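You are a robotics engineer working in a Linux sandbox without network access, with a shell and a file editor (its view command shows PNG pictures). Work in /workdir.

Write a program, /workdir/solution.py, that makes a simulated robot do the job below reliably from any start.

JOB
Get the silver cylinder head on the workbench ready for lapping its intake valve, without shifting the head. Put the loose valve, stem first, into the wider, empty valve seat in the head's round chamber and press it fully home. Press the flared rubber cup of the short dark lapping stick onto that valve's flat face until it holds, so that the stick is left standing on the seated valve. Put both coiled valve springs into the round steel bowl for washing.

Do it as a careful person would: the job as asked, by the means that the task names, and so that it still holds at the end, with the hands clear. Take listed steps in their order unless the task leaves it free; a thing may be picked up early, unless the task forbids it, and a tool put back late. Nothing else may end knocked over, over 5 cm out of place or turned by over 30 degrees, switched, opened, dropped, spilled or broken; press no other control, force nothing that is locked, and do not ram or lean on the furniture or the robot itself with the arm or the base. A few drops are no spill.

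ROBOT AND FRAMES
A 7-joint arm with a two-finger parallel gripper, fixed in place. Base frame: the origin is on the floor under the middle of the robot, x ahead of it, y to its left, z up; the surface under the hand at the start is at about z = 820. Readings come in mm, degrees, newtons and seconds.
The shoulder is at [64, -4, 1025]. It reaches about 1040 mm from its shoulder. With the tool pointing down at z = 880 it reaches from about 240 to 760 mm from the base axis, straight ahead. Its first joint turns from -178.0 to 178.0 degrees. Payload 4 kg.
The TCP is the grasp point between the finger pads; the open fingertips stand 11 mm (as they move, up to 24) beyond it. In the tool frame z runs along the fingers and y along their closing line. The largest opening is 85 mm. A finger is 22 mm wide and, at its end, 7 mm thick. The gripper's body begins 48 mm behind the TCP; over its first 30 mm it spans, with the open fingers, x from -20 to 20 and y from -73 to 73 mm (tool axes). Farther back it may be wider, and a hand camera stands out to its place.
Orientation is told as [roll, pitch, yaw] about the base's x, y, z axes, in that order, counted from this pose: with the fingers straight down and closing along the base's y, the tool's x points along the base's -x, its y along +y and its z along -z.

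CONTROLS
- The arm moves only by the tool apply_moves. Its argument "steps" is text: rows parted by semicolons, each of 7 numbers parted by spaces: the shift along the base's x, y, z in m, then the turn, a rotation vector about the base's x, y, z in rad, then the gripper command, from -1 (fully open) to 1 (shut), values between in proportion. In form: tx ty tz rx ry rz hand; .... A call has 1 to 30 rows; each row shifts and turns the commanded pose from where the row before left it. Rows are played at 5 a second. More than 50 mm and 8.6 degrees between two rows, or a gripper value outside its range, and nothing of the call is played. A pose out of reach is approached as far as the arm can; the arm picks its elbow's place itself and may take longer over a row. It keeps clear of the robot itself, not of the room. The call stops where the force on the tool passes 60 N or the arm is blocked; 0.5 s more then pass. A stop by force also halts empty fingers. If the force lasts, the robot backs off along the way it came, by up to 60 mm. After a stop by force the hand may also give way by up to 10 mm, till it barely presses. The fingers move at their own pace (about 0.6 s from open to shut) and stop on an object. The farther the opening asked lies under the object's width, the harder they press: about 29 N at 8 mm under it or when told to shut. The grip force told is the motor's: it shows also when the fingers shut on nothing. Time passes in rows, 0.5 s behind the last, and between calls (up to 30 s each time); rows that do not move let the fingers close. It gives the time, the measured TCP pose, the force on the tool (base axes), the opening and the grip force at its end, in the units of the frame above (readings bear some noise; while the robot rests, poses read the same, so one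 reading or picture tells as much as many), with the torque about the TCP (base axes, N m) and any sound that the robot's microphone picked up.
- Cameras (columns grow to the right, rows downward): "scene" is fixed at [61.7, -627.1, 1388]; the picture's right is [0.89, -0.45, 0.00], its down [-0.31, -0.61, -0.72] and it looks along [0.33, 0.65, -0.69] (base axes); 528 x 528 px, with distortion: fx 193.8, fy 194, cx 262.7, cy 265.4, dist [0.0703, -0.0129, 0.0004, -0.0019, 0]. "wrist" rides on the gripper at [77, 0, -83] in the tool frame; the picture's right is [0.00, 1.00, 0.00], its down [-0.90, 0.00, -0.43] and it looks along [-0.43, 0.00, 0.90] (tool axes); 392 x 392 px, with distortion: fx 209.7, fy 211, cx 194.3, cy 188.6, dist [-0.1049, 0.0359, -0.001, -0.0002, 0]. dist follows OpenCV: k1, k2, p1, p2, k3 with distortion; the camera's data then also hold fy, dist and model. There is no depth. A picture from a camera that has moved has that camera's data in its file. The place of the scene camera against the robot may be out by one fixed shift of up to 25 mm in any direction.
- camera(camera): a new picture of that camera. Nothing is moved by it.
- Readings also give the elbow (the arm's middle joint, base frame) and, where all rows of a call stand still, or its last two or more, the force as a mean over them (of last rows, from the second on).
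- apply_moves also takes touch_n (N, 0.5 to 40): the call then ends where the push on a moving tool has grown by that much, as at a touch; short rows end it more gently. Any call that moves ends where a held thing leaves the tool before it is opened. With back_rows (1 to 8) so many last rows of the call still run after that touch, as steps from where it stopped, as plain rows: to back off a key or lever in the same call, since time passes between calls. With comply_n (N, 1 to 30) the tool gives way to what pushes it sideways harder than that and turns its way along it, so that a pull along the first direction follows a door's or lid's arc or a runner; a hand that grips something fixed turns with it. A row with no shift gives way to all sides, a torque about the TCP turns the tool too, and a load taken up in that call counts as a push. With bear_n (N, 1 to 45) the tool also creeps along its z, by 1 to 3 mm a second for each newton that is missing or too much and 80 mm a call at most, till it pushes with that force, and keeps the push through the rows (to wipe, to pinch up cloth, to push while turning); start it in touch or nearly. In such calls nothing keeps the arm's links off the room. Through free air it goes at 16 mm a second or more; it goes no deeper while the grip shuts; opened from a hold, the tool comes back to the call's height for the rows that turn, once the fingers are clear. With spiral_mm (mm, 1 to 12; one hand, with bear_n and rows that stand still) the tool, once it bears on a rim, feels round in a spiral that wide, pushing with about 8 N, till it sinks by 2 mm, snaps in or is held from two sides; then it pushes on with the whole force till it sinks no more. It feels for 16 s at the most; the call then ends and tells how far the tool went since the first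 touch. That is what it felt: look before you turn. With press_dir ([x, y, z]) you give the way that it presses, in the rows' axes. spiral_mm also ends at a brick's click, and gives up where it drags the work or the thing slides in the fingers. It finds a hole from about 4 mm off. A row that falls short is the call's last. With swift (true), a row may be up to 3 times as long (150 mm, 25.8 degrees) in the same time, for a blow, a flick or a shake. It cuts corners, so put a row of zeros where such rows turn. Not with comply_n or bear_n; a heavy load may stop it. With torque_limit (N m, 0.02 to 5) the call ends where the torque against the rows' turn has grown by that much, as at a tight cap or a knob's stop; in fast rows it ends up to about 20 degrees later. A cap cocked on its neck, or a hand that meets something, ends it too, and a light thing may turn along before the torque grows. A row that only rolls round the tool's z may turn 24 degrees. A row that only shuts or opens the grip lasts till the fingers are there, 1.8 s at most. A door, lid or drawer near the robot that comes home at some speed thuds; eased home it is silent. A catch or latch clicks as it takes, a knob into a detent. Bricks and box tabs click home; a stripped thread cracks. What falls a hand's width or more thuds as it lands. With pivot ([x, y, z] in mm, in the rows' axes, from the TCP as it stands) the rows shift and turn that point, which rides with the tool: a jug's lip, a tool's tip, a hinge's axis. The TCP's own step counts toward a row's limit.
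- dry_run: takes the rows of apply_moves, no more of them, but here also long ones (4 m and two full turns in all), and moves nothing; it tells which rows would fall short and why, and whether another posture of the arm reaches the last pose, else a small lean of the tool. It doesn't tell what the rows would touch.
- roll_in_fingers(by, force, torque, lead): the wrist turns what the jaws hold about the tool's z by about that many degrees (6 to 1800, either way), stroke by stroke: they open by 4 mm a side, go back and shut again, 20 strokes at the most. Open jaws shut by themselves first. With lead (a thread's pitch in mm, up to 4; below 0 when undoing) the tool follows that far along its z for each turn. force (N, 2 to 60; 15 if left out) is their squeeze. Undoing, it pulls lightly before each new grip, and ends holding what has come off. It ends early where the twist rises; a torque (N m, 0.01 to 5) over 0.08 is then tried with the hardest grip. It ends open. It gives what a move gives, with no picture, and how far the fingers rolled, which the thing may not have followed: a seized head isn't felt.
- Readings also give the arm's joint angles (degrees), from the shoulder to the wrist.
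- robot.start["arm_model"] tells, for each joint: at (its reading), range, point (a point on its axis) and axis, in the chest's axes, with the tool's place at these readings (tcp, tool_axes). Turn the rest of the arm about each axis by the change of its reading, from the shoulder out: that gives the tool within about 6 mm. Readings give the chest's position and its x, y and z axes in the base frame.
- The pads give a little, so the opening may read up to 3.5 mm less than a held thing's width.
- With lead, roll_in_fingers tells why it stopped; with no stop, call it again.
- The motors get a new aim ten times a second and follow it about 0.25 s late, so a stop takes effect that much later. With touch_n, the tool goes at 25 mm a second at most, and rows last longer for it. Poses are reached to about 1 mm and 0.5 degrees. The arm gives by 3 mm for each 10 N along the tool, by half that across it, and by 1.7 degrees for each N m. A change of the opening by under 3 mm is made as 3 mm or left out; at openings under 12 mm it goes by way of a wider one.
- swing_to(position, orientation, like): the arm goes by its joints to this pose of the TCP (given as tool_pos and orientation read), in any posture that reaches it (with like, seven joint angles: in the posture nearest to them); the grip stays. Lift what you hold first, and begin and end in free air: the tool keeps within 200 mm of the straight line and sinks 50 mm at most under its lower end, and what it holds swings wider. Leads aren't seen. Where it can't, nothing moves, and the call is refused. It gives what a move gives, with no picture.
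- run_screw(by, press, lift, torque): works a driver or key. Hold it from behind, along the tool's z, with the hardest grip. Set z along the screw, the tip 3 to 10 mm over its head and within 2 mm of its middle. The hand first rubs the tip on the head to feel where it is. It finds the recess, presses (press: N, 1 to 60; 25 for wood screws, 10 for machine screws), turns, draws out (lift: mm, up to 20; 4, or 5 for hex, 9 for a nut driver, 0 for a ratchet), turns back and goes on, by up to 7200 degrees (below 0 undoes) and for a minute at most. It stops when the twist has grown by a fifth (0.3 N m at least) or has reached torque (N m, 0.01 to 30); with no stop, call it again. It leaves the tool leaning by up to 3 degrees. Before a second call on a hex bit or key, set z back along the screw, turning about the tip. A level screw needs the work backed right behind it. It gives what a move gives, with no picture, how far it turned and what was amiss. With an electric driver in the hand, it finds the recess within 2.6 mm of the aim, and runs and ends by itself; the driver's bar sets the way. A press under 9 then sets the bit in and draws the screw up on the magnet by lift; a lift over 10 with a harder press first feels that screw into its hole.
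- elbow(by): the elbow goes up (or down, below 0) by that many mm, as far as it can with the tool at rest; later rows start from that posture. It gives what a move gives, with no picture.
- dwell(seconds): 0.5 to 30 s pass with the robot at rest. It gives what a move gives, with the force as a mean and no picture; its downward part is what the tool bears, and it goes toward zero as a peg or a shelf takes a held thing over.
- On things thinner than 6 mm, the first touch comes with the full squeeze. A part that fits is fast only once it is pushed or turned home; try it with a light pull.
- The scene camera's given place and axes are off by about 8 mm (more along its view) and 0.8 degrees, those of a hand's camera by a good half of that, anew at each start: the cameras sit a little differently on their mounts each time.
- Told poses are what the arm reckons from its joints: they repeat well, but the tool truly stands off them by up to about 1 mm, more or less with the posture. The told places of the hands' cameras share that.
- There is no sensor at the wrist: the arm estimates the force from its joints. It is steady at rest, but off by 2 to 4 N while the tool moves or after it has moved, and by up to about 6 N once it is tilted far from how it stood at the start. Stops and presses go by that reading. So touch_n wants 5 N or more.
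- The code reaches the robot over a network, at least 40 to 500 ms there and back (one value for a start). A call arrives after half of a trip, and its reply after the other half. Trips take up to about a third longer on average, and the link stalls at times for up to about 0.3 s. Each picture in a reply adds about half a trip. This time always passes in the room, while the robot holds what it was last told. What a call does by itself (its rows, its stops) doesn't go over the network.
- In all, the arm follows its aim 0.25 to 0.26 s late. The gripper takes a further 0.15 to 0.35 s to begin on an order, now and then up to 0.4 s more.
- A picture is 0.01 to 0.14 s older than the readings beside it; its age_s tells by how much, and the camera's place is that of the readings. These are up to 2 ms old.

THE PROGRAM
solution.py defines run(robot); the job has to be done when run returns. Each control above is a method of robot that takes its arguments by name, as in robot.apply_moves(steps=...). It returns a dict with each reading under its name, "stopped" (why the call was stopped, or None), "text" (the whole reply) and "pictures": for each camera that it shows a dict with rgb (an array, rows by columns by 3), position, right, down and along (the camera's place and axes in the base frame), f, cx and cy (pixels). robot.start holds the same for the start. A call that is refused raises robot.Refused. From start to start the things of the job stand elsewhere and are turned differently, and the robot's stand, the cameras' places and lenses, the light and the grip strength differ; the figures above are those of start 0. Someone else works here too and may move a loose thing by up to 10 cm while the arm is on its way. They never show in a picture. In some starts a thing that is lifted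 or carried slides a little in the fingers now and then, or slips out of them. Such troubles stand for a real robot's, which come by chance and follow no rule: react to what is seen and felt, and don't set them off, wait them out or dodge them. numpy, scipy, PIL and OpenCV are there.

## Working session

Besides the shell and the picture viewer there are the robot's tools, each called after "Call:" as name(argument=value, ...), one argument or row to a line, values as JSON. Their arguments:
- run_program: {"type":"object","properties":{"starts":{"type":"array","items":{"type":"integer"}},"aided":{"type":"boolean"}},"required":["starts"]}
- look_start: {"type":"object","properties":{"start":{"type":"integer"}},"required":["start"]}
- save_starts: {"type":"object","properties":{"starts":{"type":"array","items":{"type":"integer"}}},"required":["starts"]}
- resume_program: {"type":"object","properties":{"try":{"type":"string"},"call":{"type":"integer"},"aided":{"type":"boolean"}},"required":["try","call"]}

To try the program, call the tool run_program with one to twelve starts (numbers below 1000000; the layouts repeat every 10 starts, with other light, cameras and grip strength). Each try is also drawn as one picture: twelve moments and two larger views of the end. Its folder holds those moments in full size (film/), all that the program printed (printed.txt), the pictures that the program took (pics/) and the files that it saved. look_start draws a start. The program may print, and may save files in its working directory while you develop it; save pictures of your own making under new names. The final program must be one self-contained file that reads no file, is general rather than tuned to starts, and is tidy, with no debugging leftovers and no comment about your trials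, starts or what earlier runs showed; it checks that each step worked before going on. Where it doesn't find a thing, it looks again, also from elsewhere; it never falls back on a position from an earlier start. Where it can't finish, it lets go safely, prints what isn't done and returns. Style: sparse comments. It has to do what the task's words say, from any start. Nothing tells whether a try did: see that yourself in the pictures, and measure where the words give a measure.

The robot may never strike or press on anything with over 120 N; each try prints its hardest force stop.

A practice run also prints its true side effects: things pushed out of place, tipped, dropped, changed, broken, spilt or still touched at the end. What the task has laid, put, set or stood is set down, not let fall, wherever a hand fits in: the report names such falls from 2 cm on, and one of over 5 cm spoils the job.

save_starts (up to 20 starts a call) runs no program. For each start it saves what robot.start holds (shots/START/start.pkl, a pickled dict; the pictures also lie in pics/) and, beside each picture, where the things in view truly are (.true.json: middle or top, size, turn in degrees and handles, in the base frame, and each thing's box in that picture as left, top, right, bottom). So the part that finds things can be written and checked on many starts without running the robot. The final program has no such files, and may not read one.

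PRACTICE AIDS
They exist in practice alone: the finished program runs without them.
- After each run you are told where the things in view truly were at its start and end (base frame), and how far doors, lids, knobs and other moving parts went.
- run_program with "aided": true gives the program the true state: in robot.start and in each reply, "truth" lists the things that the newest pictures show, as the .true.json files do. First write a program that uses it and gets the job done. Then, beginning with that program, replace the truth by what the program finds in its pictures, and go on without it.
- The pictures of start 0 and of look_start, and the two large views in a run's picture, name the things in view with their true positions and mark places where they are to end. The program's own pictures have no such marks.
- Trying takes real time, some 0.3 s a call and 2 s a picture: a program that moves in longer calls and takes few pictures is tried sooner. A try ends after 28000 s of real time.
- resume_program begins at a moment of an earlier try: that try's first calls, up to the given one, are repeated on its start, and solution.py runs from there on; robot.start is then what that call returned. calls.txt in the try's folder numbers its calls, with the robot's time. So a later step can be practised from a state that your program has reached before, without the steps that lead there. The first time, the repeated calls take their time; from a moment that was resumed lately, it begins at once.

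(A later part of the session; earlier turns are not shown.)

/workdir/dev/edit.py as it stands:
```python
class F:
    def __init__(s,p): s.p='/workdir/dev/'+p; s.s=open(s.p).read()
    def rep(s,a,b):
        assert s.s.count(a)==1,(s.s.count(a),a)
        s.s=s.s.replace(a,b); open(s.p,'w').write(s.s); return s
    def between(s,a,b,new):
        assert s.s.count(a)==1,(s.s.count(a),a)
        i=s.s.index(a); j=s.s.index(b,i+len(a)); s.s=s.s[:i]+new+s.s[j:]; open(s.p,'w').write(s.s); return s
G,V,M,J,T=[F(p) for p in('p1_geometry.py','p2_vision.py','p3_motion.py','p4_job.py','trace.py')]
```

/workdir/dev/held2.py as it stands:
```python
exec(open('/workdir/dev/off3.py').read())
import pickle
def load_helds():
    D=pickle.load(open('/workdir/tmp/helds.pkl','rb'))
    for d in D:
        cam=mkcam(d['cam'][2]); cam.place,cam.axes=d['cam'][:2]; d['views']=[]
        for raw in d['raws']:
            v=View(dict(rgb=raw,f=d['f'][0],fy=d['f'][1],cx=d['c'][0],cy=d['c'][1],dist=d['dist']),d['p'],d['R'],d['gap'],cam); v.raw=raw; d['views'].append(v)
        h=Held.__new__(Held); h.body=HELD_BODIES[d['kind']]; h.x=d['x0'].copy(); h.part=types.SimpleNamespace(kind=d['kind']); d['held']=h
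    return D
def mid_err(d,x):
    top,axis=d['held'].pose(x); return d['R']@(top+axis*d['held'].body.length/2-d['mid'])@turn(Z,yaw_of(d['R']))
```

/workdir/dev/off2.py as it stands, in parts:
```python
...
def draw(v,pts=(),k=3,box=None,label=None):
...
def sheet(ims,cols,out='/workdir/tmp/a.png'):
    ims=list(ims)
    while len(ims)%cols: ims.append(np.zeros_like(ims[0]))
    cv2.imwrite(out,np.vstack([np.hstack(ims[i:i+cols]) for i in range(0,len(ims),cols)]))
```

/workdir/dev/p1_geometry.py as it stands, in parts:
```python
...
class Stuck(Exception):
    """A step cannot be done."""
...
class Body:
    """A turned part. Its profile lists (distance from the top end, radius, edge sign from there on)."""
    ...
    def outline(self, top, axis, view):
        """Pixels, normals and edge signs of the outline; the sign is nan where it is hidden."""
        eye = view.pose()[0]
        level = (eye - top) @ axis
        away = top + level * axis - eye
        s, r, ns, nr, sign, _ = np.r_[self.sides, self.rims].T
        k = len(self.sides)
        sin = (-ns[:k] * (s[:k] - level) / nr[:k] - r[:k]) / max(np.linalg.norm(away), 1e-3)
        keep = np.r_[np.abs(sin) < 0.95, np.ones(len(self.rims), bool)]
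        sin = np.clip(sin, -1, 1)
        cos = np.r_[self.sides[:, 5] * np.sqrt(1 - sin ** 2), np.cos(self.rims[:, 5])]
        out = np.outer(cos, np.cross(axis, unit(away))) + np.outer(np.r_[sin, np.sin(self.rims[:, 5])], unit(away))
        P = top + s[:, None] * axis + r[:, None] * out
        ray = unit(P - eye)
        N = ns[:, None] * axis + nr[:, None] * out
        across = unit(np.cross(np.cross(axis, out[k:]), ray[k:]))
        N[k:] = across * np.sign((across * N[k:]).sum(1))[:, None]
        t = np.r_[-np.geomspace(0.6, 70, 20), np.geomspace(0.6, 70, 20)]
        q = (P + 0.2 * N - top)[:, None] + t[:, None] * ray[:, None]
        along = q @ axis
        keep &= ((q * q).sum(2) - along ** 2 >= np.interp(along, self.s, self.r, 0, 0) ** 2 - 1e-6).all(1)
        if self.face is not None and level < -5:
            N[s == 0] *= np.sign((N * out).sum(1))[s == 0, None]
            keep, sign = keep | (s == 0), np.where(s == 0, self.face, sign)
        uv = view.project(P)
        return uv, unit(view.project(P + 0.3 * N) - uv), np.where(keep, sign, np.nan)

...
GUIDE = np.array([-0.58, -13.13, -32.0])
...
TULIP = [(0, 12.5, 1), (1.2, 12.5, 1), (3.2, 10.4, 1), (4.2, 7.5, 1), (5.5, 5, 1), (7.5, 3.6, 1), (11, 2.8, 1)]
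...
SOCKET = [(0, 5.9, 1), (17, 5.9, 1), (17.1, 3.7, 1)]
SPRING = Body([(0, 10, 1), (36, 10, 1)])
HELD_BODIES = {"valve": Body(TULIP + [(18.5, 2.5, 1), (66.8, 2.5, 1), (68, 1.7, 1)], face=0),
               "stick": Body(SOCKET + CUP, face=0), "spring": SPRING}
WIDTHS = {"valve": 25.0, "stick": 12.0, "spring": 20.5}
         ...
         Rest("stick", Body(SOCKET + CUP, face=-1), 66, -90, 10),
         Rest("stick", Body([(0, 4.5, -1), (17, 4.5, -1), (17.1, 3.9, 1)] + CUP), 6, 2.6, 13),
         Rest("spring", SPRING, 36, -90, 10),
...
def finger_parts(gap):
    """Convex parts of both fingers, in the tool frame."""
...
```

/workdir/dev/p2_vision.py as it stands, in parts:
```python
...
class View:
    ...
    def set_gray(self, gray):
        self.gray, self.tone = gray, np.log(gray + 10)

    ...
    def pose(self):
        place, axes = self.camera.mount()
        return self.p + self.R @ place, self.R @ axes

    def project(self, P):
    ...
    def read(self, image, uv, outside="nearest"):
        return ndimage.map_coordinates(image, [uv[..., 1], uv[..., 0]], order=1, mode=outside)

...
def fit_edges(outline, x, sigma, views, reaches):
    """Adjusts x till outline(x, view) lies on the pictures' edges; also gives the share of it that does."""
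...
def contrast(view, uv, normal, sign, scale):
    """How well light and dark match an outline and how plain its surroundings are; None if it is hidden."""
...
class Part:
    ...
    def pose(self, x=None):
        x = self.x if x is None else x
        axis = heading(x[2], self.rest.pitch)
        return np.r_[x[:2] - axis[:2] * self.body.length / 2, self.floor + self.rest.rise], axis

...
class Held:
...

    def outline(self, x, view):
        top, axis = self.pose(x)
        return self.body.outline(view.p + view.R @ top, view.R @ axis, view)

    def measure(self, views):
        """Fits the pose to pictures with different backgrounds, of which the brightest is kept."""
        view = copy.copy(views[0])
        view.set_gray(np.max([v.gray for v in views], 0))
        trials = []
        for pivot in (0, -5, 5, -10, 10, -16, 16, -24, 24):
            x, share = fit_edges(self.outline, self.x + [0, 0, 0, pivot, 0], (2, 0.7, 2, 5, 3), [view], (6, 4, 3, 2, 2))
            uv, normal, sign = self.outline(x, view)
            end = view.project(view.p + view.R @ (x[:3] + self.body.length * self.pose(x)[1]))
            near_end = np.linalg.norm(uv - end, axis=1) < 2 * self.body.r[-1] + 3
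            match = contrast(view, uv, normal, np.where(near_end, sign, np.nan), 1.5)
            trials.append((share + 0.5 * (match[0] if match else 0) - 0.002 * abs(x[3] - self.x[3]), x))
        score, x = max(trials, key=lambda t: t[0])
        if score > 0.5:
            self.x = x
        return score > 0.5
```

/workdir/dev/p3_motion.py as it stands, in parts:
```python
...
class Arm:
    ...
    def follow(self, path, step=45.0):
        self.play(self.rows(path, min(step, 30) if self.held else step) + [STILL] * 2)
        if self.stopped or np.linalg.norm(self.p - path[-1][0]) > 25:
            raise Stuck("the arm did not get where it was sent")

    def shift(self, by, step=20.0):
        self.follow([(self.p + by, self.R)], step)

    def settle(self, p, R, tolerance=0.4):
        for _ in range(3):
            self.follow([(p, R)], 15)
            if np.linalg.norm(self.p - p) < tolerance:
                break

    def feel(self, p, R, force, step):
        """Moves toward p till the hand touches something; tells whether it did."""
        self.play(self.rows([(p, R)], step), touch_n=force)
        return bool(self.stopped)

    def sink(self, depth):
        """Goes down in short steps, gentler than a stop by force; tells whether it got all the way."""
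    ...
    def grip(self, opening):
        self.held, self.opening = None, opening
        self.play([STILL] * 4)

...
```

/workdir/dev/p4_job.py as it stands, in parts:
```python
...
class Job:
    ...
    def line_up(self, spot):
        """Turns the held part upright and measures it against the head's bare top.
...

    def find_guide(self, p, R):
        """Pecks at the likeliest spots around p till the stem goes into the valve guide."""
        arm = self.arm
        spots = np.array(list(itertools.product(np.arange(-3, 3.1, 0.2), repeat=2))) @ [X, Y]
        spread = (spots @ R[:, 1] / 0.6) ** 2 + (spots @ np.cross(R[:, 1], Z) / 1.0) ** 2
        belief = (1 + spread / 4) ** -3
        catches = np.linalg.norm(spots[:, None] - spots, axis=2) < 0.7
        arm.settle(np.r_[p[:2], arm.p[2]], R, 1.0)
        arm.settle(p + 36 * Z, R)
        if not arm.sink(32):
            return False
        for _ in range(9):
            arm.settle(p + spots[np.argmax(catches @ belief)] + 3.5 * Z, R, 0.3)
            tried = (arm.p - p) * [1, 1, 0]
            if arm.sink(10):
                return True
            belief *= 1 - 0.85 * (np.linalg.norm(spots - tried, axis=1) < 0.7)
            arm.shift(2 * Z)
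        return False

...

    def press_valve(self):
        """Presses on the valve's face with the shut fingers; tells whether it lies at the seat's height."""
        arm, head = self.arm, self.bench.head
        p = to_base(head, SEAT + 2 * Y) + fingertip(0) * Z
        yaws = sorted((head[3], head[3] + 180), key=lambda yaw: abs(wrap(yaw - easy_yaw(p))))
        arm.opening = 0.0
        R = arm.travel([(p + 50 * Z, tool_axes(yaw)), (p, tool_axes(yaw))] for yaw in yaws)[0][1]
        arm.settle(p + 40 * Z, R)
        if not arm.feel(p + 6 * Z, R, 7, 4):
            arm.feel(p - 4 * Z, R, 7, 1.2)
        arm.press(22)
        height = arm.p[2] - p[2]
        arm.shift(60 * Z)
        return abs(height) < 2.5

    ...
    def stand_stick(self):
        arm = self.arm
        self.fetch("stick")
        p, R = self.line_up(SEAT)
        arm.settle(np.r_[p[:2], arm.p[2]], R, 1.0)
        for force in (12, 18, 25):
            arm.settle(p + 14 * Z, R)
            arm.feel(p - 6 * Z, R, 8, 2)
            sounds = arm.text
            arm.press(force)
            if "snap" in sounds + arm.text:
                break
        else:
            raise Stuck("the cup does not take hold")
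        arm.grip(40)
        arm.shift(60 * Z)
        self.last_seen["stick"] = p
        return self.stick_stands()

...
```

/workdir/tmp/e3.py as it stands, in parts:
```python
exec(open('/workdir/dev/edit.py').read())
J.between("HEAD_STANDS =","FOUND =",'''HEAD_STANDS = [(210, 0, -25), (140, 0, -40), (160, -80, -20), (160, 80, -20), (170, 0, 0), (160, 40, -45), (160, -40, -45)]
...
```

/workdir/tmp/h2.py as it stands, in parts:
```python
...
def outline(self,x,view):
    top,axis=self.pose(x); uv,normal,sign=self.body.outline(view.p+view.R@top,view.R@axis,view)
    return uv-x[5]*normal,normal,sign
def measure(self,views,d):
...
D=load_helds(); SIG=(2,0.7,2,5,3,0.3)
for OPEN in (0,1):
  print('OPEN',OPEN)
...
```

```bash
cd /workdir; sed -n '1,/^D=load_helds/p' tmp/h2.py > tmp/h3.py; cat >> tmp/h3.py <<'E'
OPEN=0; ims=[]
for d in D:
    if (d['run'][-2:],d['n']) in (('74',86),('74',94),('75',86),('79',115),('70',81)):
        h=d['held']; sc,x,share,match=measure(h,d['views'],d)
        v=copy.copy(d['views'][0]); v.raw=np.clip(255*(np.max(d['raws'],0)/255.)**0.5,0,255).astype(np.uint8)
        o=lambda x:(lambda r:r[0][~np.isnan(r[2])])(outline(h,x,v))
        c=o(x).mean(0)
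        ims.append(draw(v,[(o(np.r_[d['x0'],0.3]),(0,255,0)),(o(x),(0,0,255))],k=9,box=((c[0],c[1]+12),66),label=d['run'][-2:]+' %d'%d['n'])[:,400:790])
sheet(ims,5)
E
python3 tmp/h3.py
```

```text
(no output)
```

View /workdir/tmp/a.png

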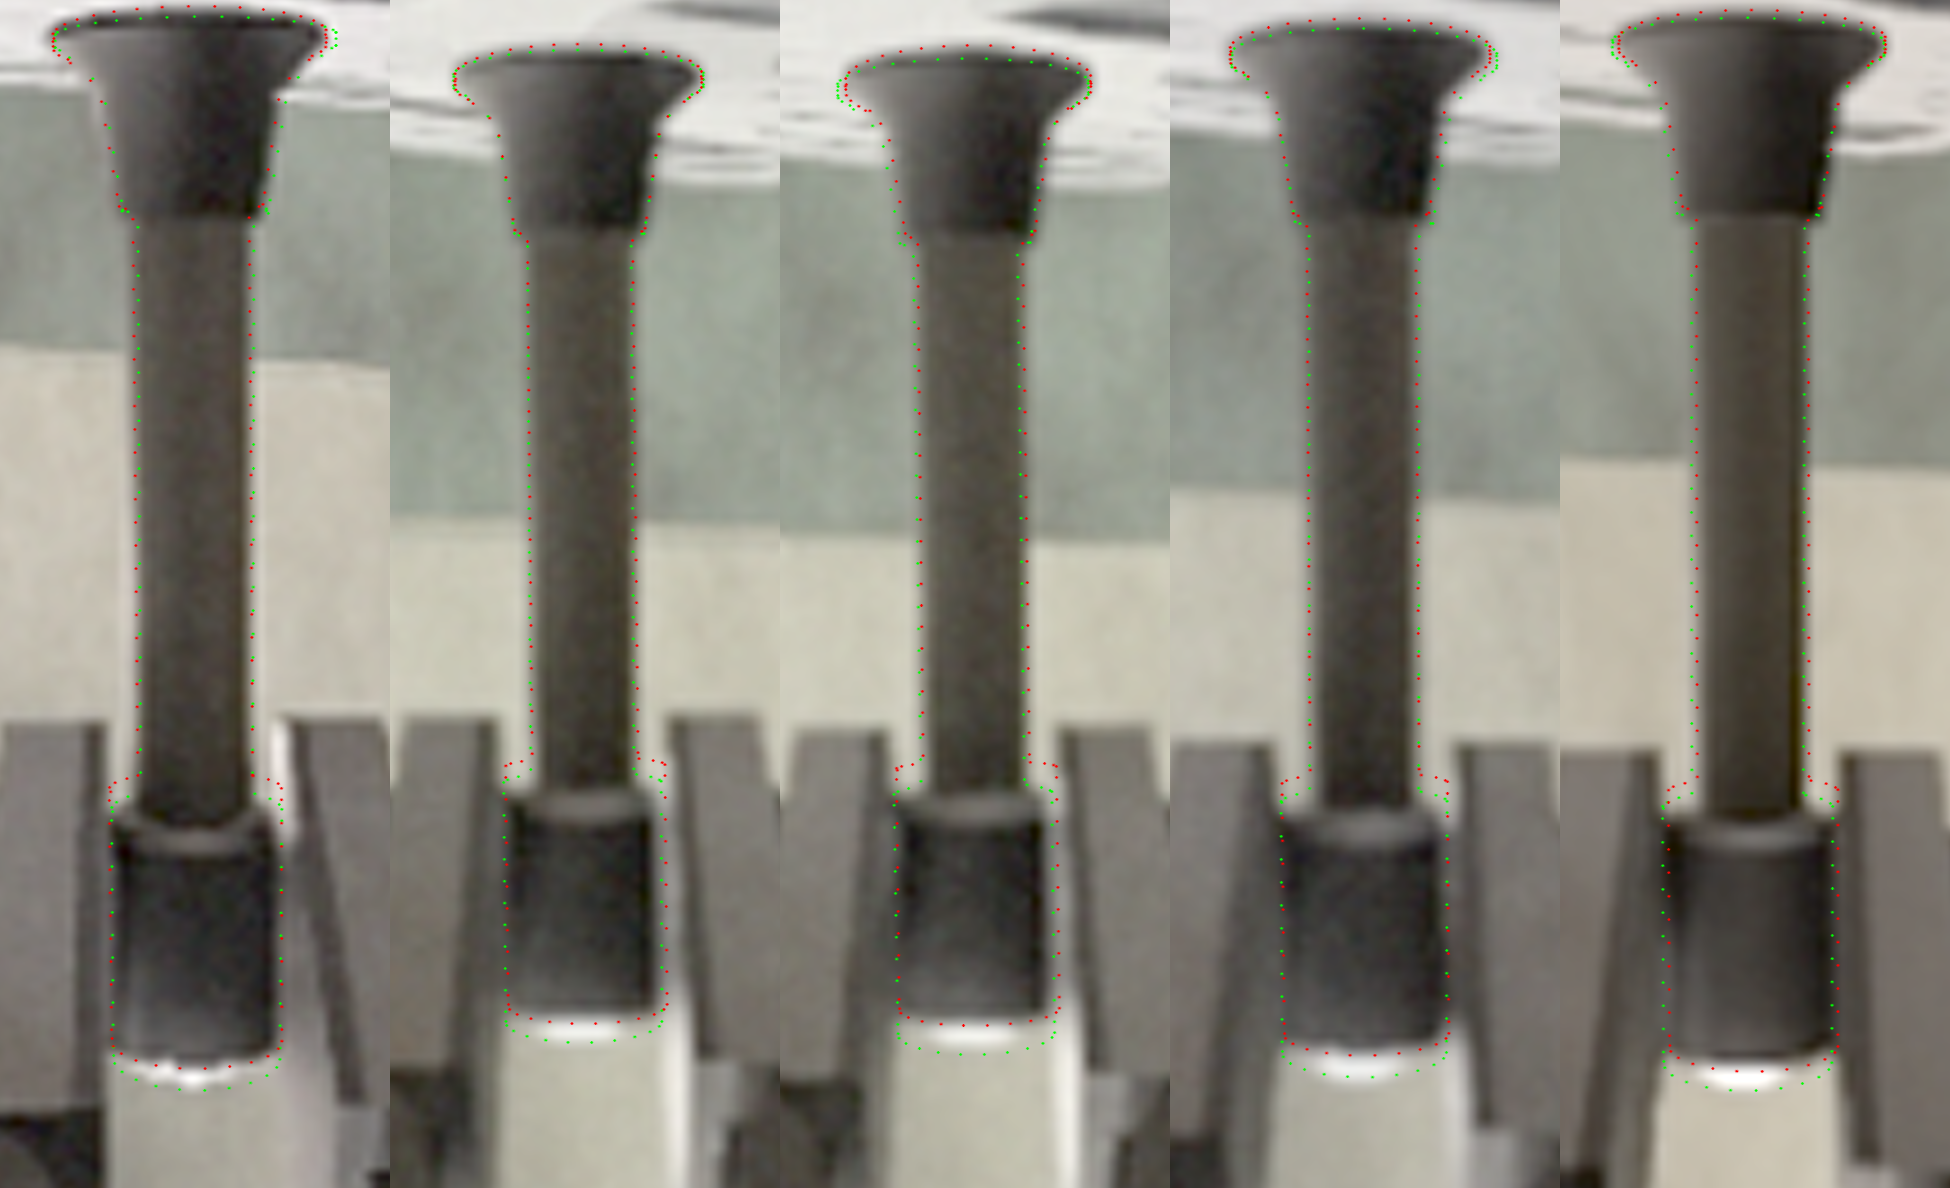

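```bash
cd /workdir; cat > tmp/e.py <<'E'
exec(open('/workdir/dev/edit.py').read())
G.rep('''            N[s == 0] *= np.sign((N * out).sum(1))[s == 0, None]
            keep, sign = keep | (s == 0), np.where(s == 0, self.face, sign)''','''            rim = s == self.s[0]
            N[rim] *= np.sign((N * out).sum(1))[rim, None]
            keep, sign = keep | rim, np.where(rim, self.face, sign)''')
G.between('TULIP = ','SPRING = ','''TULIP = [(0, 12.4, 1), (1.2, 12.4, 1), (3.2, 10.3, 1), (4.2, 7.5, 1), (5.5, 5, 1), (7.5, 3.6, 1), (10, 3, 1), (13, 2.5, 1)]
STEM = [(61.8, 2.5, 1), (63, 2, 1), (64.2, 2, 1), (65.2, 2.5, 1), (67.1, 2.5, 1), (67.8, 1.9, 1)]
SOCKET = [(1.2, 5.8, 1), (15.3, 5.8, 1), (15.4, 3.7, 1)]
CUP = [(54.9, 3.7, 1), (55, 4.7, 1), (62.5, 5.9, 1), (64, 7.2, 1), (65.2, 8.9, 1), (66, 8.9, 1)]
''')
G.rep('''HELD_BODIES = {"valve": Body(TULIP + [(18.5, 2.5, 1), (66.8, 2.5, 1), (68, 1.7, 1)], face=0),
               "stick": Body(SOCKET + CUP, face=0), "spring": SPRING}''','''HELD_BODIES = {"valve": Body(TULIP + STEM, face=0), "stick": Body(SOCKET + CUP, face=0), "spring": SPRING}''')
G.rep('(17, 4.5, -1), (17.1, 3.9, 1)]','(15.3, 4.5, -1), (15.4, 3.9, 1)]')
E
python3 tmp/e.py; grep -v "^HELD_BODIES\|^STEM\|^TUL\|^CUP2" tmp/h2.py > tmp/h4.py; sed -i 's/for OPEN in (0,1)/for OPEN in (0,)/' tmp/h4.py; python3 tmp/h4.py | sort -k3,3 -k4,4n
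```

```text
OPEN 0
53  21 stick -20.0 prior err [0.2 0.2 0.1] | dx [ 0.8  0.1 -0.1 -0.6  0.1  0.2] err [-0.2  0.3  0.5] 0.77 0.77 [0 0]
63  24 stick -19.9 prior err [ 0.2 -0.1 -0.3] | dx [ 0.7 -0.  -0.2 -0.6 -0.2  0.2] err [-0.  -0.2  0.1] 0.66 0.66 [0 0]
52  21 stick -12.3 prior err [ 0.1 -0.7  1. ] | dx [ 0.4 -0.4  0.2 -0.3  0.2  0.2] err [-0.1 -1.   0.9] 1.02 0.78 [0.72 0.69]
56  21 stick -12.3 prior err [-0.2  0.3  0.4] | dx [ 0.9 -0.2  0.4 -0.8  0.2  0.1] err [-0.7  0.2  0.2] 0.85 0.85 [0 0]
54  21 stick -12.2 prior err [ 0.4 -0.5 -0.2] | dx [ 0.5 -0.5  0.1 -0.5  0.   0.2] err [ 0.2 -1.  -0.2] 0.99 0.78 [0.8  0.53]
55  42 stick -12.2 prior err [ 0.9  0.5 -0.3] | dx [ 0.8 -0.2  0.1 -0.5  0.6  0.2] err [ 0.4  0.6 -0.2] 1.07 0.78 [0.97 0.59]
58  21 stick -12.1 prior err [ 0.4 -0.4 -0.1] | dx [ 0.8 -0.3  0.2 -0.9  0.3  0.2] err [ 0.1 -0.6 -0.1] 1.05 0.81 [0.96 0.52]
51  21 stick -12.0 prior err [-0.3  0.4 -0.6] | dx [ 0.2  0.2 -0.8 -0.5 -0.6  0.1] err [-0.1  0.2  0.2] 0.98 0.69 [0.94 0.62]
60  21 stick -12.0 prior err [-0.  -0.2 -0.9] | dx [ 0.6 -0.4 -0.1 -0.6  0.5  0.1] err [-0.3 -0.3 -0.6] 1.05 0.76 [0.92 0.63]
57  21 stick -11.9 prior err [ 0.6 -0.1 -0.5] | dx [ 0.5 -0.3 -0.1 -0.5  0.4  0.2] err [ 0.4 -0.2 -0.2] 0.79 0.79 [0 0]
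59  24 stick -11.8 prior err [-0.2  0.7  1.8] | dx [ 0.1 -0.5  0.2  0.3  0.3  0.3] err [-0.5  0.3  1.6] 1.01 0.73 [0.97 0.58]
74  86 stick  65.5 prior err [0.1 0.1 0.6] | dx [-0.3  0.3  1.3  2.3 -0.2  0.1] err [0.1 0.3 0.4] 1.22 0.91 [0.99 0.63]
74  94 stick  65.6 prior err [-0.2 -0.3  0.8] | dx [ 0.6  0.2  0.6 -0.9  0.1  0.1] err [ 0.6  0.  -0.1] 1.26 0.94 [1.   0.65]
70  92 stick  65.7 prior err [ 0.6 -0.3  3. ] | dx [ 2.3 -0.2  1.5  0.2  0.2 -0. ] err [ 0.9 -0.4  0.2] 1.30 0.90 [1.  0.8]
75  86 stick  65.8 prior err [ 0.6 -0.   0.7] | dx [ 0.5  0.1  0.   0.3 -0.3  0.3] err [ 0.2 -0.1  0.3] 1.24 0.93 [0.99 0.62]
79 115 stick  65.9 prior err [ 1.1 -0.   0.4] | dx [ 0.5  0.4 -0.2 -0.9 -0.1  0.2] err [1.2 0.3 0.1] 1.25 0.91 [1.   0.68]
79 104 stick  70.5 prior err [ 1.  -0.1 -0.2] | dx [ 0.2  0.3 -1.2 -4.5 -0.4  0.2] err [2.3 0.  0.1] 1.10 0.84 [0.99 0.55]
70  81 stick  70.7 prior err [-0.8 -0.6  0.4] | dx [ 0.6  0.1 -0.2 -3.  -0.4 -0. ] err [ 0.6 -0.8 -0. ] 1.12 0.88 [0.98 0.51]
75  47 valve  54.2 prior err [ 0.  -0.9  0.2] | dx [-0.1 -0.   0.6  0.4  1.   0.3] err [ 0.4 -0.3 -0. ] 1.31 0.83 [0.98 1.  ]
71  64 valve  54.3 prior err [-0.3 -0.4  0.6] | dx [-0.3 -0.   1.   0.5  0.7  0.4] err [ 0.4 -0.   0.2] 1.23 0.76 [0.94 1.  ]
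73  66 valve  54.5 prior err [-0.  -0.2 -0.2] | dx [-1.   0.   1.9  1.2  0.1  0.3] err [ 1.4 -0.  -0.5] 1.34 0.85 [0.98 1.  ]
70  47 valve  54.6 prior err [ 0.7 -0.   0.7] | dx [ 0.2 -0.3  0.2  0.2 -0.4  0.1] err [ 0.5 -0.6  0.4] 1.34 0.87 [0.95 1.  ]
71  43 valve  54.6 prior err [-0.3 -0.2  0. ] | dx [-0.5 -0.1  0.8  0.4  0.5  0.4] err [ 0.4  0.1 -0.1] 1.28 0.80 [0.97 1.  ]
79  47 valve  54.6 prior err [ 0.1 -0.2 -0.2] | dx [-0.7  0.1  1.   1.2  0.5  0.3] err [ 0.6  0.2 -0.2] 1.35 0.86 [0.99 1.  ]
55  35 valve  54.7 prior err [-4.  -0.4  0.4] | dx [-0.8  0.2  2.7 -3.6  0.3  0.3] err [ 0.8 -0.  -0.4] 1.26 0.78 [0.99 0.98]
49  20 valve  54.8 prior err [ 0.1 -0.5  0.2] | dx [-0.3 -0.1  1.   0.8  1.2  0.3] err [ 0.6  0.1 -0.2] 1.34 0.85 [0.98 1.  ]
74  52 valve  54.8 prior err [ 0.  -0.2 -0.1] | dx [-0.3  0.1  0.5  0.6  0.1  0.3] err [ 0.3 -0.  -0.2] 1.35 0.87 [0.98 1.  ]
54  14 valve  64.5 prior err [ 0.8 -0.3  0.2] | dx [-0.4 -0.   1.1  1.4  0.1  0.2] err [ 1.1 -0.2  0. ] 1.37 0.88 [0.99 1.  ]
60  14 valve  64.5 prior err [ 0.5 -0.6 -0.1] | dx [-0.5  0.   1.2  1.9  1.   0.3] err [ 0.7  0.  -0.1] 1.23 0.74 [0.99 1.  ]
52  14 valve  64.6 prior err [-0.5  0.4  1.1] | dx [-0.2 -0.1  1.5  0.3 -0.1  0.3] err [0.7 0.3 0.6] 1.30 0.81 [0.99 0.99]
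56  14 valve  64.6 prior err [-0.7 -0.4 -0.1] | dx [-0.6 -0.1  1.5  2.   0.6  0.3] err [-0.2 -0.1 -0.2] 1.28 0.81 [0.97 0.98]
57  14 valve  64.6 prior err [ 0.8 -0.  -0.2] | dx [-0.6  0.   1.   1.4  0.8  0.3] err [ 1.2  0.5 -0. ] 1.29 0.80 [0.99 1.  ]
58  14 valve  64.6 prior err [0.3 0.1 0.2] | dx [-0.3 -0.   1.3  1.9  0.5  0.4] err [ 0.5  0.3 -0.1] 1.22 0.74 [0.98 0.99]
59  17 valve  64.6 prior err [ 0.2 -0.7 -0.8] | dx [-0.7  0.1  1.1  1.3  1.   0.3] err [ 0.7  0.1 -0.5] 1.30 0.82 [0.98 0.98]
51  14 valve  64.7 prior err [-0.6 -0.8  0.2] | dx [-0.6 -0.1  1.6  2.2  0.8  0.2] err [-0.2 -0.5  0.2] 1.30 0.82 [0.99 0.98]
53  14 valve  64.7 prior err [-0. -0. -0.] | dx [-1.   0.3  1.6  1.8  0.   0.5] err [0.7 0.3 0.2] 1.22 0.76 [0.95 0.97]
63  14 valve  64.7 prior err [ 0.1 -0.1 -0.1] | dx [-0.7  0.2  1.2  1.5 -0.3  0.5] err [ 0.5 -0.1  0.1] 1.15 0.67 [0.96 0.99]
```

```bash
cd /workdir; cat > tmp/e.py <<'E'
exec(open('/workdir/dev/edit.py').read())
V.s=V.s[:V.s.index('    def outline(self, x, view):\n        top, axis = self.pose(x)')]+'''    def measure(self, views):
        """Fits the pose to pictures with different backgrounds, of which the brightest is kept."""
        view = copy.copy(views[0])
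        view.set_gray(np.max([v.gray for v in views], 0))

        def outline(x, view):
            top, axis = self.pose(x)
            uv, normal, sign = self.body.outline(view.p + view.R @ top, view.R @ axis, view)
            return uv - x[5] * normal, normal, sign  # glare makes dark things look thinner

        trials = []
        for pivot in (0, -5, 5, -10, 10, -16, 16, -24, 24):
            start = np.r_[self.x + [0, 0, 0, pivot, 0], 0.3]
            x, share = fit_edges(outline, start, (2, 0.7, 2, 5, 3, 0.3), [view], (6, 4, 3, 2, 2))
            uv, normal, sign = outline(x, view)
            end = view.project(view.p + view.R @ (x[:3] + self.body.length * self.pose(x)[1]))
            near_end = np.linalg.norm(uv - end, axis=1) < 2 * self.body.r[-1] + 3
            match, plain = contrast(view, uv, normal, np.where(near_end, sign, np.nan), 1.5) or (0, 0)
            trials.append((share + 0.5 * match * plain - 0.002 * abs(x[3] - self.x[3]), x[:5]))
        score, x = max(trials, key=lambda t: t[0])
        if score > 0.5:
            self.x = x
        return score > 0.5
'''
open(V.p,'w').write(V.s)
J.between('    def find_guide(self, p, R):','    def press_valve(self):','''    def find_guide(self, p, R, misses):
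        """Pecks at the likeliest spots around p till the stem goes into the valve guide."""
        arm = self.arm
        spots = np.array(list(itertools.product(np.arange(-4, 4.1, 0.2), repeat=2))) @ [X, Y]
        spread = (spots @ R[:, 1] / 0.6) ** 2 + (spots @ np.cross(R[:, 1], Z) / 1.0) ** 2
        catches = np.linalg.norm(spots[:, None] - spots, axis=2) < 0.7
        arm.settle(np.r_[p[:2], arm.p[2]], R, 1.0)
        arm.settle(p + 36 * Z, R)
        if not arm.sink(32):
            return False
        for _ in range(9):
            missed = sum(np.linalg.norm(spots - miss, axis=1) < 0.7 for miss in misses)
            belief = (1 + spread / 4) ** -3 * 0.15 ** missed
            arm.settle(p + spots[np.argmax(catches @ belief)] + 3.5 * Z, R, 0.3)
            misses.append((arm.p - p) * [1, 1, 0])
            if arm.sink(10):
                return True
            arm.shift(2 * Z)
        return False

    def insert_valve(self):
        arm, misses = self.arm, []
        for _ in range(3):
            p, R = self.line_up(GUIDE)
            if self.find_guide(p, R, misses):
                fingers = arm.p + finger_parts(arm.gap)[0] @ arm.R.T
                arm.sink(fingers[:, 2].min() - self.bench.head[2] - 1.5)
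                arm.grip(34)
                arm.shift(-40 * arm.R[:, 2])
                return
            arm.follow([(np.r_[arm.p[:2], p[2] + 55], arm.R)], 10)
        raise Stuck("the stem does not find the valve guide")

''')
J.rep('''        for force in (12, 18, 25):
            arm.settle(p + 14 * Z, R)
            arm.feel(p - 6 * Z, R, 8, 2)
''','''        for offset, force in ((0, 12), (4, 12), (-4, 12), (0, 20)):
            spot = p + offset * np.cross(R[:, 1], Z)
            arm.settle(spot + 14 * Z, R)
            arm.feel(spot - 6 * Z, R, 8, 2)
''')
E
python3 tmp/e.py; grep -n "stand_stick" runs/023_start71/trace.txt | head; awk '/LET FALL stick/{f=1} f' runs/023_start71/trace.txt | cut -c1-230 | head -120
```

```text
255:1454.9 stand_stick
331:1888.4 PRINT stand_stick: the stick could not be gripped
332:1888.4 stand_stick
406:2281.2 PRINT stand_stick: the stick could not be gripped
1314.9 LET FALL stick [709.  291.7 973.1]
1314.9 fetch stick
1323.5  GROUP stick [V82, V83] [709.  291.7 840. ]
1359.1  AGAIN stick [V84, V85, V86, V87, V88]
1368.8  GROUP stick [V89, V90] [780.  330.  840.4]
1368.8  TRUE [<stick/L2 [ 780.2  330.8  827.9 -150.1] 0.29 err[ 0.2  0.8 -0.1]>]
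1368.8  grasp <stick/L2 [ 780.2  330.8  827.9 -150.1] 0.29 err[ 0.2  0.8 -0.1]>
1368.8  unwind
1378.8  grasp <stick/L2 [ 780.2  330.8  827.9 -150.1] 0.29 err[ 0.2  0.8 -0.1]>
1384.2   fit [V91] <stick/L2 [ 779.5  331.3  827.9 -149.1] 0.15 err[-0.5  1.3 -0.1]>
1386.2    = grip 32.00 -> None 31.90 [789.7 336.4 897.1] R(-150,-25.0)
1390.1    = feel [788.28 336.55 850.85] R(-149,-25.0) 8 5 -> False [787.9 336.5 849.8] [-0.50, 0.00, 4.00]
1396.1    = grip 0 -> None 12.00 [787.8 336.3 848.5] R(-149,-25.2)
1398.2   = grasp -> True
1398.2  put_aside
1402.9   set_down [685.46 199.51 848.5 ] R(-73,-25.2) 27.00
1405.0     = feel [685.46 199.51 856.5 ] R(-73,-25.2) 7 5 -> False [685.8 199.1 856.3] [1.30, 1.90, 2.20]
1407.1     = feel [685.46 199.51 845.5 ] R(-73,-25.2) 5 1.20 -> True [686.  199.8 852.7] [0.40, 1.70, 3.20]
1409.1     = grip 27.00 -> None 26.80 [686.  199.9 852.9] R(-72,-24.9)
1420.4  GROUP stick [V92, V93] [685.46 199.51 840.  ]
1430.5  GROUP stick [V94, V95] [690.  190.  840.4]
1430.5  TRUE [<stick/L2 [689.7 190.7 827.9 -79.2] 0.46 err[-0.3  0.7 -6.1]>]
1430.5  grasp <stick/L2 [689.7 190.7 827.9 -79.2] 0.46 err[-0.3  0.7 -6.1]>
1436.8   fit [V96] <stick/L2 [690.3 190.2 827.9 -77. ] 0.33 err[ 0.3  0.2 -6.1]>
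1438.7    = grip 32.00 -> None 32.40 [684.3 220.5 898.3] R(101,-26.9)
1444.0    = feel [683.39 220.   850.84] R(103,-27.0) 8 5 -> False [683.5 219.7 850.8] [0.20, 1.40, 3.70]
1448.8    = grip 0 -> None 12.40 [683.1 220.  848.1] R(103,-27.1)
1451.0   = grasp -> True
1454.9  = grip 60 -> None 60.00 [683.5 220.3 920.7] R(103,-27.3)
1454.9 LET FALL stick [683.5 220.3 920.7]
1454.9 stand_stick
1454.9  fetch stick
1466.2   GROUP stick [V97, V98] [683.5 220.3 840. ]
1505.7   AGAIN stick [V99, V100, V101, V102, V103]
1514.3   GROUP stick [V104, V105] [665.  508.  840.4]
1514.3   TRUE [<stick/L2 [663.9 507.4 827.9 117.1] 0.37 err[-1.1 -0.6 -0.1]>]
1514.3   grasp <stick/L2 [663.9 507.4 827.9 117.1] 0.37 err[-1.1 -0.6 -0.1]>
1514.3   unwind
1521.8   grasp <stick/L2 [663.9 507.4 827.9 117.1] 0.37 err[-1.1 -0.6 -0.1]>
1521.8   nudge <stick/L2 [663.9 507.4 827.9 117.1] 0.37 err[-1.1 -0.6 -0.1]>
1539.6     = feel [670.56 451.21 849.12] R(-142,-25.0) 7 5 -> False [670.1 452.5 848.9] [0.30, 0.30, 3.60]
1542.9     = feel [670.56 516.21 849.12] R(-142,-25.0) 6 5 -> False [671.  516.3 850.5] [2.70, -1.40, 4.10]
1552.2   GROUP stick [V106, V107] [663.9  572.43 840.  ]
1561.4   GROUP stick [V108, V109] [660.  555.  840.4]
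1561.4   TRUE [<stick/L2 [659.2 553.9 827.9 118.7] 0.42 err[-0.8 -1.1 -0.1]>]
1561.4   grasp <stick/L2 [659.2 553.9 827.9 118.7] 0.42 err[-0.8 -1.1 -0.1]>
1561.4   unwind
1568.8   grasp <stick/L2 [659.2 553.9 827.9 118.7] 0.42 err[-0.8 -1.1 -0.1]>
1568.8   nudge <stick/L2 [659.2 553.9 827.9 118.7] 0.42 err[-0.8 -1.1 -0.1]>
1586.3     = feel [666.95 497.56 849.12] R(-139,-25.0) 7 5 -> False [665.8 497.4 849.2] [0.80, -0.80, 2.30]
1589.8     = feel [666.95 562.56 849.12] R(-139,-25.0) 6 5 -> False [668.2 562.3 851.3] [2.30, -0.90, 4.80]
1599.5   GROUP stick [V110, V111] [659.2  618.89 840.  ]
1608.7   GROUP stick [V112, V113] [651.  599.  840.4]
1608.7   TRUE [<stick/L2 [649.8 597.7 827.9 126.6] 0.42 err[-1.2 -1.3 -0.1]>]
1608.7   grasp <stick/L2 [649.8 597.7 827.9 126.6] 0.42 err[-1.2 -1.3 -0.1]>
1608.7   unwind
1616.3   grasp <stick/L2 [649.8 597.7 827.9 126.6] 0.42 err[-1.2 -1.3 -0.1]>
1616.3   nudge <stick/L2 [649.8 597.7 827.9 126.6] 0.42 err[-1.2 -1.3 -0.1]>
1634.6     = feel [671.18 548.51 849.12] R(-136,-25.0) 7 5 -> False [670.4 548.6 849.6] [1.60, 0.00, 0.90]
1637.9     = feel [638.68 604.8  849.12] R(-136,-25.0) 6 5 -> False [640.1 603.4 850.6] [2.20, 0.10, 6.60]
1648.0   GROUP stick [V114, V115] [617.33 653.97 840.  ]
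1657.6   GROUP stick [V116, V117] [619.  641.  840.4]
1657.6   TRUE [<stick/L2 [618.4 640.7 827.9 129. ] 0.45 err[-0.6 -0.3  0.9]>]
1657.6   grasp <stick/L2 [618.4 640.7 827.9 129. ] 0.45 err[-0.6 -0.3  0.9]>
1657.6   unwind
1665.0   grasp <stick/L2 [618.4 640.7 827.9 129. ] 0.45 err[-0.6 -0.3  0.9]>
1665.0   nudge <stick/L2 [618.4 640.7 827.9 129. ] 0.45 err[-0.6 -0.3  0.9]>
1683.3     = feel [641.54 591.51 849.12] R(-133,-25.0) 7 5 -> False [642.  591.3 848.7] [1.60, 0.50, 0.90]
1686.3     = feel [609.04 647.8  849.12] R(-133,-25.0) 6 5 -> True [620.8 627.9 848.7] [-0.20, 0.70, 1.10]
1695.9   GROUP stick [V118, V119] [585.94 697.   840.  ]
1705.1   GROUP stick [V120, V121] [599.  667.  840.4]
1705.1   TRUE [<stick/L2 [597.9 666.1 827.9 137.8] 0.46 err[-1.1 -0.9  0.9]>]
1705.1   grasp <stick/L2 [597.9 666.1 827.9 137.8] 0.46 err[-1.1 -0.9  0.9]>
1705.1   unwind
1713.0   grasp <stick/L2 [597.9 666.1 827.9 137.8] 0.46 err[-1.1 -0.9  0.9]>
1713.0   nudge <stick/L2 [597.9 666.1 827.9 137.8] 0.46 err[-1.1 -0.9  0.9]>
1732.0     = feel [631.23 627.62 849.12] R(-131,-25.0) 7 5 -> False [630.8 626.9 849.4] [1.70, 0.20, 3.80]
1735.4     = feel [574.94 660.12 849.12] R(-131,-25.0) 6 5 -> False [575.1 661.  852. ] [2.00, -1.00, 7.20]
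1745.8   GROUP stick [V122, V123] [541.6  698.58 840.  ]
1755.0   GROUP stick [V124, V125] [569.  700.  840.4]
1755.0   TRUE [<stick/L2 [567.7 698.9 827.9 136.6] 0.43 err[-1.3 -1.1 -0.1]>]
1755.0   grasp <stick/L2 [567.7 698.9 827.9 136.6] 0.43 err[-1.3 -1.1 -0.1]>
1755.0   unwind
1762.8   grasp <stick/L2 [567.7 698.9 827.9 136.6] 0.43 err[-1.3 -1.1 -0.1]>
1762.8   nudge <stick/L2 [567.7 698.9 827.9 136.6] 0.43 err[-1.3 -1.1 -0.1]>
1785.5     = feel [510.8  706.81 847.51] R(-124,-45.0) 7 5 -> False [510.9 707.7 847.4] [0.50, -0.90, 2.40]
1788.8     = feel [575.8  706.81 847.51] R(-124,-45.0) 6 5 -> False [576.1 706.3 847. ] [0.60, 0.00, 1.80]
1798.2   GROUP stick [V126, V127] [632.68 698.89 840.  ]
1807.4   GROUP stick [V128, V129] [596.  715.  840.4]
1807.4   TRUE [<stick/L2 [595.3 714.3 827.9 126.2] 0.45 err[-0.7 -0.7 -0.1]>]
1807.4   grasp <stick/L2 [595.3 714.3 827.9 126.2] 0.45 err[-0.7 -0.7 -0.1]>
1807.4   unwind
1815.2   grasp <stick/L2 [595.3 714.3 827.9 126.2] 0.45 err[-0.7 -0.7 -0.1]>
1815.2   nudge <stick/L2 [595.3 714.3 827.9 126.2] 0.45 err[-0.7 -0.7 -0.1]>
1835.1     = feel [583.49 675.29 847.51] R(-128,-45.0) 7 5 -> False [584.6 676.6 848.7] [1.20, 0.10, 2.50]
1838.5     = feel [648.49 675.29 847.51] R(-128,-45.0) 6 5 -> False [648.2 674.2 847.1] [1.10, 1.50, 2.70]
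1848.3   GROUP stick [V130, V131] [660.31 714.28 840.  ]
1856.1   GROUP stick [V132, V133] [615.  723.  840.4]
1856.1   TRUE [<stick/L2 [614.7 723.  827.9 117.5] 0.40 err[-0.3 -0.   0.9]>]
1856.1   grasp <stick/L2 [614.7 723.  827.9 117.5] 0.40 err[-0.3 -0.   0.9]>
1856.1   unwind
1863.8   grasp <stick/L2 [614.7 723.  827.9 117.5] 0.40 err[-0.3 -0.   0.9]>
1863.8   nudge <stick/L2 [614.7 723.  827.9 117.5] 0.40 err[-0.3 -0.   0.9]>
1883.1     = feel [598.65 681.56 847.51] R(-129,-45.0) 7 5 -> False [598.3 681.6 846.9] [1.90, -0.40, 2.10]
1886.6     !! [664.40, 681.10, 847.20] [1.20, 0.90, 2.70] 0.00 [heard: thud, thud]
1886.6     = feel [663.65 681.56 847.51] R(-129,-45.0) 6 5 -> False [664.4 681.1 847.2] [1.20, 0.90, 2.70]
1888.4 PRINT stand_stick: the stick could not be gripped
1888.4 stand_stick
1888.4  fetch stick
1895.0   GROUP stick [V134, V135] [679.68 722.99 840.  ]
1904.0   GROUP stick [V136, V137] [615.  723.  840.4]
1904.0   TRUE [<stick/L2 [615.2 723.1 827.9 170. ] 0.07 err[0.2 0.1 0.9]>]
1904.0   grasp <stick/L2 [615.2 723.1 827.9 170. ] 0.07 err[0.2 0.1 0.9]>
1904.0   unwind
1912.0   grasp <stick/L2 [615.2 723.1 827.9 170. ] 0.07 err[0.2 0.1 0.9]>
1912.0   nudge <stick/L2 [615.2 723.1 827.9 170. ] 0.07 err[0.2 0.1 0.9]>
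1931.9     = feel [549.57 714.92 847.51] R(-125,-45.0) 7 5 -> False [549.4 715.5 848.2] [1.00, 1.00, 1.30]
1935.5     = feel [614.57 714.92 847.51] R(-125,-45.0) 6 5 -> False [615.5 715.7 847.2] [1.00, 0.70, 2.30]
1944.6   GROUP stick [V138, V139] [680.21 723.09 840.  ]
1953.5   GROUP stick [V140, V141] [615.  723.  840.4]
```

```bash
cd /workdir; awk '/LET FALL stick/{f=1} f' runs/023_start73/trace.txt | grep -v "GROUP\|AGAIN" | cut -c1-200 | head -70; echo ......; awk '/LET FALL stick/{f=1} f' runs/023_start75/trace.txt | grep -v "GROUP\|AGAIN" | cut -c1-200 | grep -B14 -A8 "no clear way" | head -60
```

```text
 575.0 LET FALL stick [733.  325.6 969. ]
 575.0 fetch stick
 625.3  TRUE [<stick/L2 [705.3 361.2 827.5 -59.9] 0.50 err[-0.7  0.2 -0.5]>]
 625.3  grasp <stick/L2 [705.3 361.2 827.5 -59.9] 0.50 err[-0.7  0.2 -0.5]>
 625.3  unwind
 635.2  grasp <stick/L2 [705.3 361.2 827.5 -59.9] 0.50 err[-0.7  0.2 -0.5]>
 635.2  nudge <stick/L2 [705.3 361.2 827.5 -59.9] 0.50 err[-0.7  0.2 -0.5]>
 649.5    = feel [707.8  300.9  848.71] R(-93,-25.0) 7 5 -> False [708.1 300.5 849.1] [-1.10, 0.20, -1.20]
 652.2    = feel [740.3  357.19 848.71] R(-93,-25.0) 6 5 -> True [729.  336.4 851.1] [0.80, -0.10, 0.20]
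 668.1  TRUE [<stick/L2 [714.1 368.2 827.5 -48.4] 0.44 err[-0.9 -0.8  0.5]>]
 668.1  grasp <stick/L2 [714.1 368.2 827.5 -48.4] 0.44 err[-0.9 -0.8  0.5]>
 668.1  unwind
 675.3  grasp <stick/L2 [714.1 368.2 827.5 -48.4] 0.44 err[-0.9 -0.8  0.5]>
 675.3  nudge <stick/L2 [714.1 368.2 827.5 -48.4] 0.44 err[-0.9 -0.8  0.5]>
 690.2    = feel [734.82 310.14 848.71] R(-93,-25.0) 7 5 -> False [735.7 311.1 848.9] [0.30, 1.20, -1.50]
 692.0    = feel [734.82 375.14 848.71] R(-93,-25.0) 6 5 -> True [734.8 332.  848.8] [-0.40, 2.30, -1.60]
 708.1  TRUE [<stick/L2 [715.7 374.7 827.5 -44.7] 0.31 err[-1.3 -0.3  0.5]>]
 708.1  grasp <stick/L2 [715.7 374.7 827.5 -44.7] 0.31 err[-1.3 -0.3  0.5]>
 708.1  unwind
 716.6  grasp <stick/L2 [715.7 374.7 827.5 -44.7] 0.31 err[-1.3 -0.3  0.5]>
 716.6  nudge <stick/L2 [715.7 374.7 827.5 -44.7] 0.31 err[-1.3 -0.3  0.5]>
 731.4    = feel [738.05 318.1  848.71] R(-92,-25.0) 7 5 -> False [737.7 317.9 849. ] [-0.60, 1.00, -1.50]
 734.3    = feel [738.05 383.1  848.71] R(-92,-25.0) 6 5 -> True [737.2 364.1 850.7] [0.90, 3.20, 0.60]
 750.2  TRUE [<stick/L2 [719.8 390.5 827.5 -37.1] 0.40 err[-1.2 -0.5  0.5]>]
 750.2  grasp <stick/L2 [719.8 390.5 827.5 -37.1] 0.40 err[-1.2 -0.5  0.5]>
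 750.2  unwind
 758.3  grasp <stick/L2 [719.8 390.5 827.5 -37.1] 0.40 err[-1.2 -0.5  0.5]>
 758.3  nudge <stick/L2 [719.8 390.5 827.5 -37.1] 0.40 err[-1.2 -0.5  0.5]>
 774.5    = feel [732.83 333.35 847.1 ] R(-91,-45.0) 7 5 -> False [733.8 333.4 848.1] [0.30, 1.40, -2.20]
 777.7    = feel [765.33 389.64 847.1 ] R(-91,-45.0) 6 5 -> False [765.2 389.3 847.3] [-1.10, -0.30, -1.40]
 793.8  TRUE [<stick/L2 [737.2 453.9 827.5 -17.7] 0.27 err[-0.8 -1.1 -0.5]>]
 793.8  grasp <stick/L2 [737.2 453.9 827.5 -17.7] 0.27 err[-0.8 -1.1 -0.5]>
 799.7   fit [V99] <stick/L2 [737.4 453.3 827.5 -16.1] 0.26 err[-0.6 -1.7 -0.5]>
 801.2    = grip 32.00 -> None 32.00 [705.3 464.1 897.4] R(163,-32.9)
 804.7    = feel [705.38 462.6  850.18] R(164,-33.0) 8 5 -> False [704.7 463.  850.5] [-2.00, 1.70, -0.40]
 810.0    = grip 0 -> None 12.50 [704.6 462.9 847.1] R(164,-33.1)
 812.0   = grasp -> True
 813.3 !! [704.80, 462.70, 938.00] [-3.00, 1.90, 0.80] 0.00 [mean force: [-2.61, 0.98, 0.35], stopped in row 5: the held thing left the tool; the commanded pose is now the measured one]
 813.3 PRINT drop: the stick slipped out of the fingers
 813.3 stand_stick
 813.3  fetch stick
 829.8   TRUE [<stick/L2 [635.1 453.3 827.5 173.8] 0.33 err[ 0.1 -0.7 -0.5]>]
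 829.8   grasp <stick/L2 [635.1 453.3 827.5 173.8] 0.33 err[ 0.1 -0.7 -0.5]>
 829.8   unwind
 838.3   grasp <stick/L2 [635.1 453.3 827.5 173.8] 0.33 err[ 0.1 -0.7 -0.5]>
 838.3   nudge <stick/L2 [635.1 453.3 827.5 173.8] 0.33 err[ 0.1 -0.7 -0.5]>
 855.4     = feel [571.34 447.12 848.71] R(161,-25.0) 7 5 -> False [571.6 446.8 849. ] [-1.70, 0.90, 0.80]
 858.5     = feel [627.63 479.62 848.71] R(161,-25.0) 6 5 -> False [627.9 479.1 849.1] [-4.20, 0.80, 1.40]
 876.0   TRUE [<stick/L2 [673.6 449.8 827.5 168.4] 0.45 err[ 0.6 -0.2  0.5]>]
 876.0   grasp <stick/L2 [673.6 449.8 827.5 168.4] 0.45 err[ 0.6 -0.2  0.5]>
 876.0   unwind
 883.9   grasp <stick/L2 [673.6 449.8 827.5 168.4] 0.45 err[ 0.6 -0.2  0.5]>
 888.7    fit [V108] <stick/L2 [674.  450.5 827.5 165.8] 0.39 err[1.  0.5 0.5]>
 890.2     = grip 32.00 -> None 31.70 [683.7 448.1 897.3] R(168,-25.0)
 893.8     = feel [683.91 447.96 850.44] R(166,-25.0) 8 5 -> False [684.3 447.6 851. ] [-1.30, 1.80, 1.70]
 899.2     = grip 0 -> None 12.20 [683.7 447.7 847.3] R(166,-25.0)
 901.1    = grasp -> True
 901.1   put_aside
 907.4    set_down [721.19 234.51 847.3 ] R(-71,-25.0) 27.20
 909.3      = feel [721.19 234.51 855.3 ] R(-71,-25.0) 7 5 -> False [721.1 234.5 854.7] [2.60, -0.90, -1.40]
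 911.9      = feel [721.19 234.51 844.3 ] R(-71,-25.0) 5 1.20 -> True [721.2 235.  847.2] [1.60, 1.80, 0.10]
 913.8      = grip 27.20 -> None 26.90 [721.2 235.  847.2] R(-71,-25.0)
 931.6   TRUE [<stick/L2 [723.1 224.5 827.5 -86.1] 0.35 err[-0.9  0.5  0.5]>]
 931.6   grasp <stick/L2 [723.1 224.5 827.5 -86.1] 0.35 err[-0.9  0.5  0.5]>
 931.6   unwind
 938.8   grasp <stick/L2 [723.1 224.5 827.5 -86.1] 0.35 err[-0.9  0.5  0.5]>
 943.5    fit [V113] <stick/L2 [722.6 223.6 827.5 -87.4] 0.14 err[-1.4 -0.4  0.5]>
 945.0     = grip 32.00 -> None 31.70 [721.4 244.1 894.4] R(-86,0.2)
 948.5     = feel [721.65 243.57 848.02] R(-87,-0.0) 8 5 -> False [721.6 243.4 848.4] [0.60, 0.50, -0.30]
 951.8     = grip 0 -> None 12.20 [721.6 243.4 845.2] R(-87,0.4)
......
 608.7    = grip 0 -> None 12.00 [ 564.7 -325.4  847.9] R(104,-17.0)
 610.8   = grasp -> True
 616.5  = grip 60 -> None 60.50 [ 550.6 -275.8  935.3] R(104,-16.4)
 616.5 LET FALL stick [ 550.6 -275.8  935.3]
 616.5 stand_stick
 616.5  fetch stick
 681.1   TRUE [<stick/L2 [ 557.2 -328.6  827.6  138.1] 0.39 err[-0.8 -0.6 -0.4]>]
 681.1   grasp <stick/L2 [ 557.2 -328.6  827.6  138.1] 0.39 err[-0.8 -0.6 -0.4]>
 693.6    fit [V80] <stick/L2 [ 557.1 -328.7  827.6  137. ] 0.29 err[-0.9 -0.7 -0.4]>
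 695.6     = grip 32.00 -> None 31.90 [ 575.5 -346.8  897.9] R(-42,-17.0)
 699.5     = feel [ 576.33 -346.62  850.32] R(-43,-17.0) 8 5 -> False [ 576.1 -345.3  849. ] [-2.30, 0.80, 0.80]
 705.6     = grip 0 -> None 12.00 [ 576.5 -347.3  846.9] R(-43,-17.1)
 707.8    = grasp -> True
 707.8  line_up [ -0.58 -13.13  -8.5 ]
 707.8 PRINT stand_stick: no clear way there
 707.8 put_aside
 719.4  set_down [ 574.56 -379.52  846.9 ] R(144,-17.1) 27.00
 721.5    = feel [ 574.56 -379.52  854.9 ] R(144,-17.1) 7 5 -> False [ 574.7 -379.9  854.8] [0.10, 1.60, 0.40]
 724.3    = feel [ 574.56 -379.52  843.9 ] R(144,-17.1) 5 1.20 -> False [ 574.8 -380.3  846.4] [-0.50, 0.20, 3.00]
 726.2    = grip 27.00 -> None 26.90 [ 574.5 -381.2  845.8] R(144,-17.3)
 728.2 stand_stick
 728.2  fetch stick
 747.8   TRUE [<stick/L2 [ 595.6 -399.3  827.6  -36.7] 0.38 err[-0.4 -0.3 -0.4]>]
```

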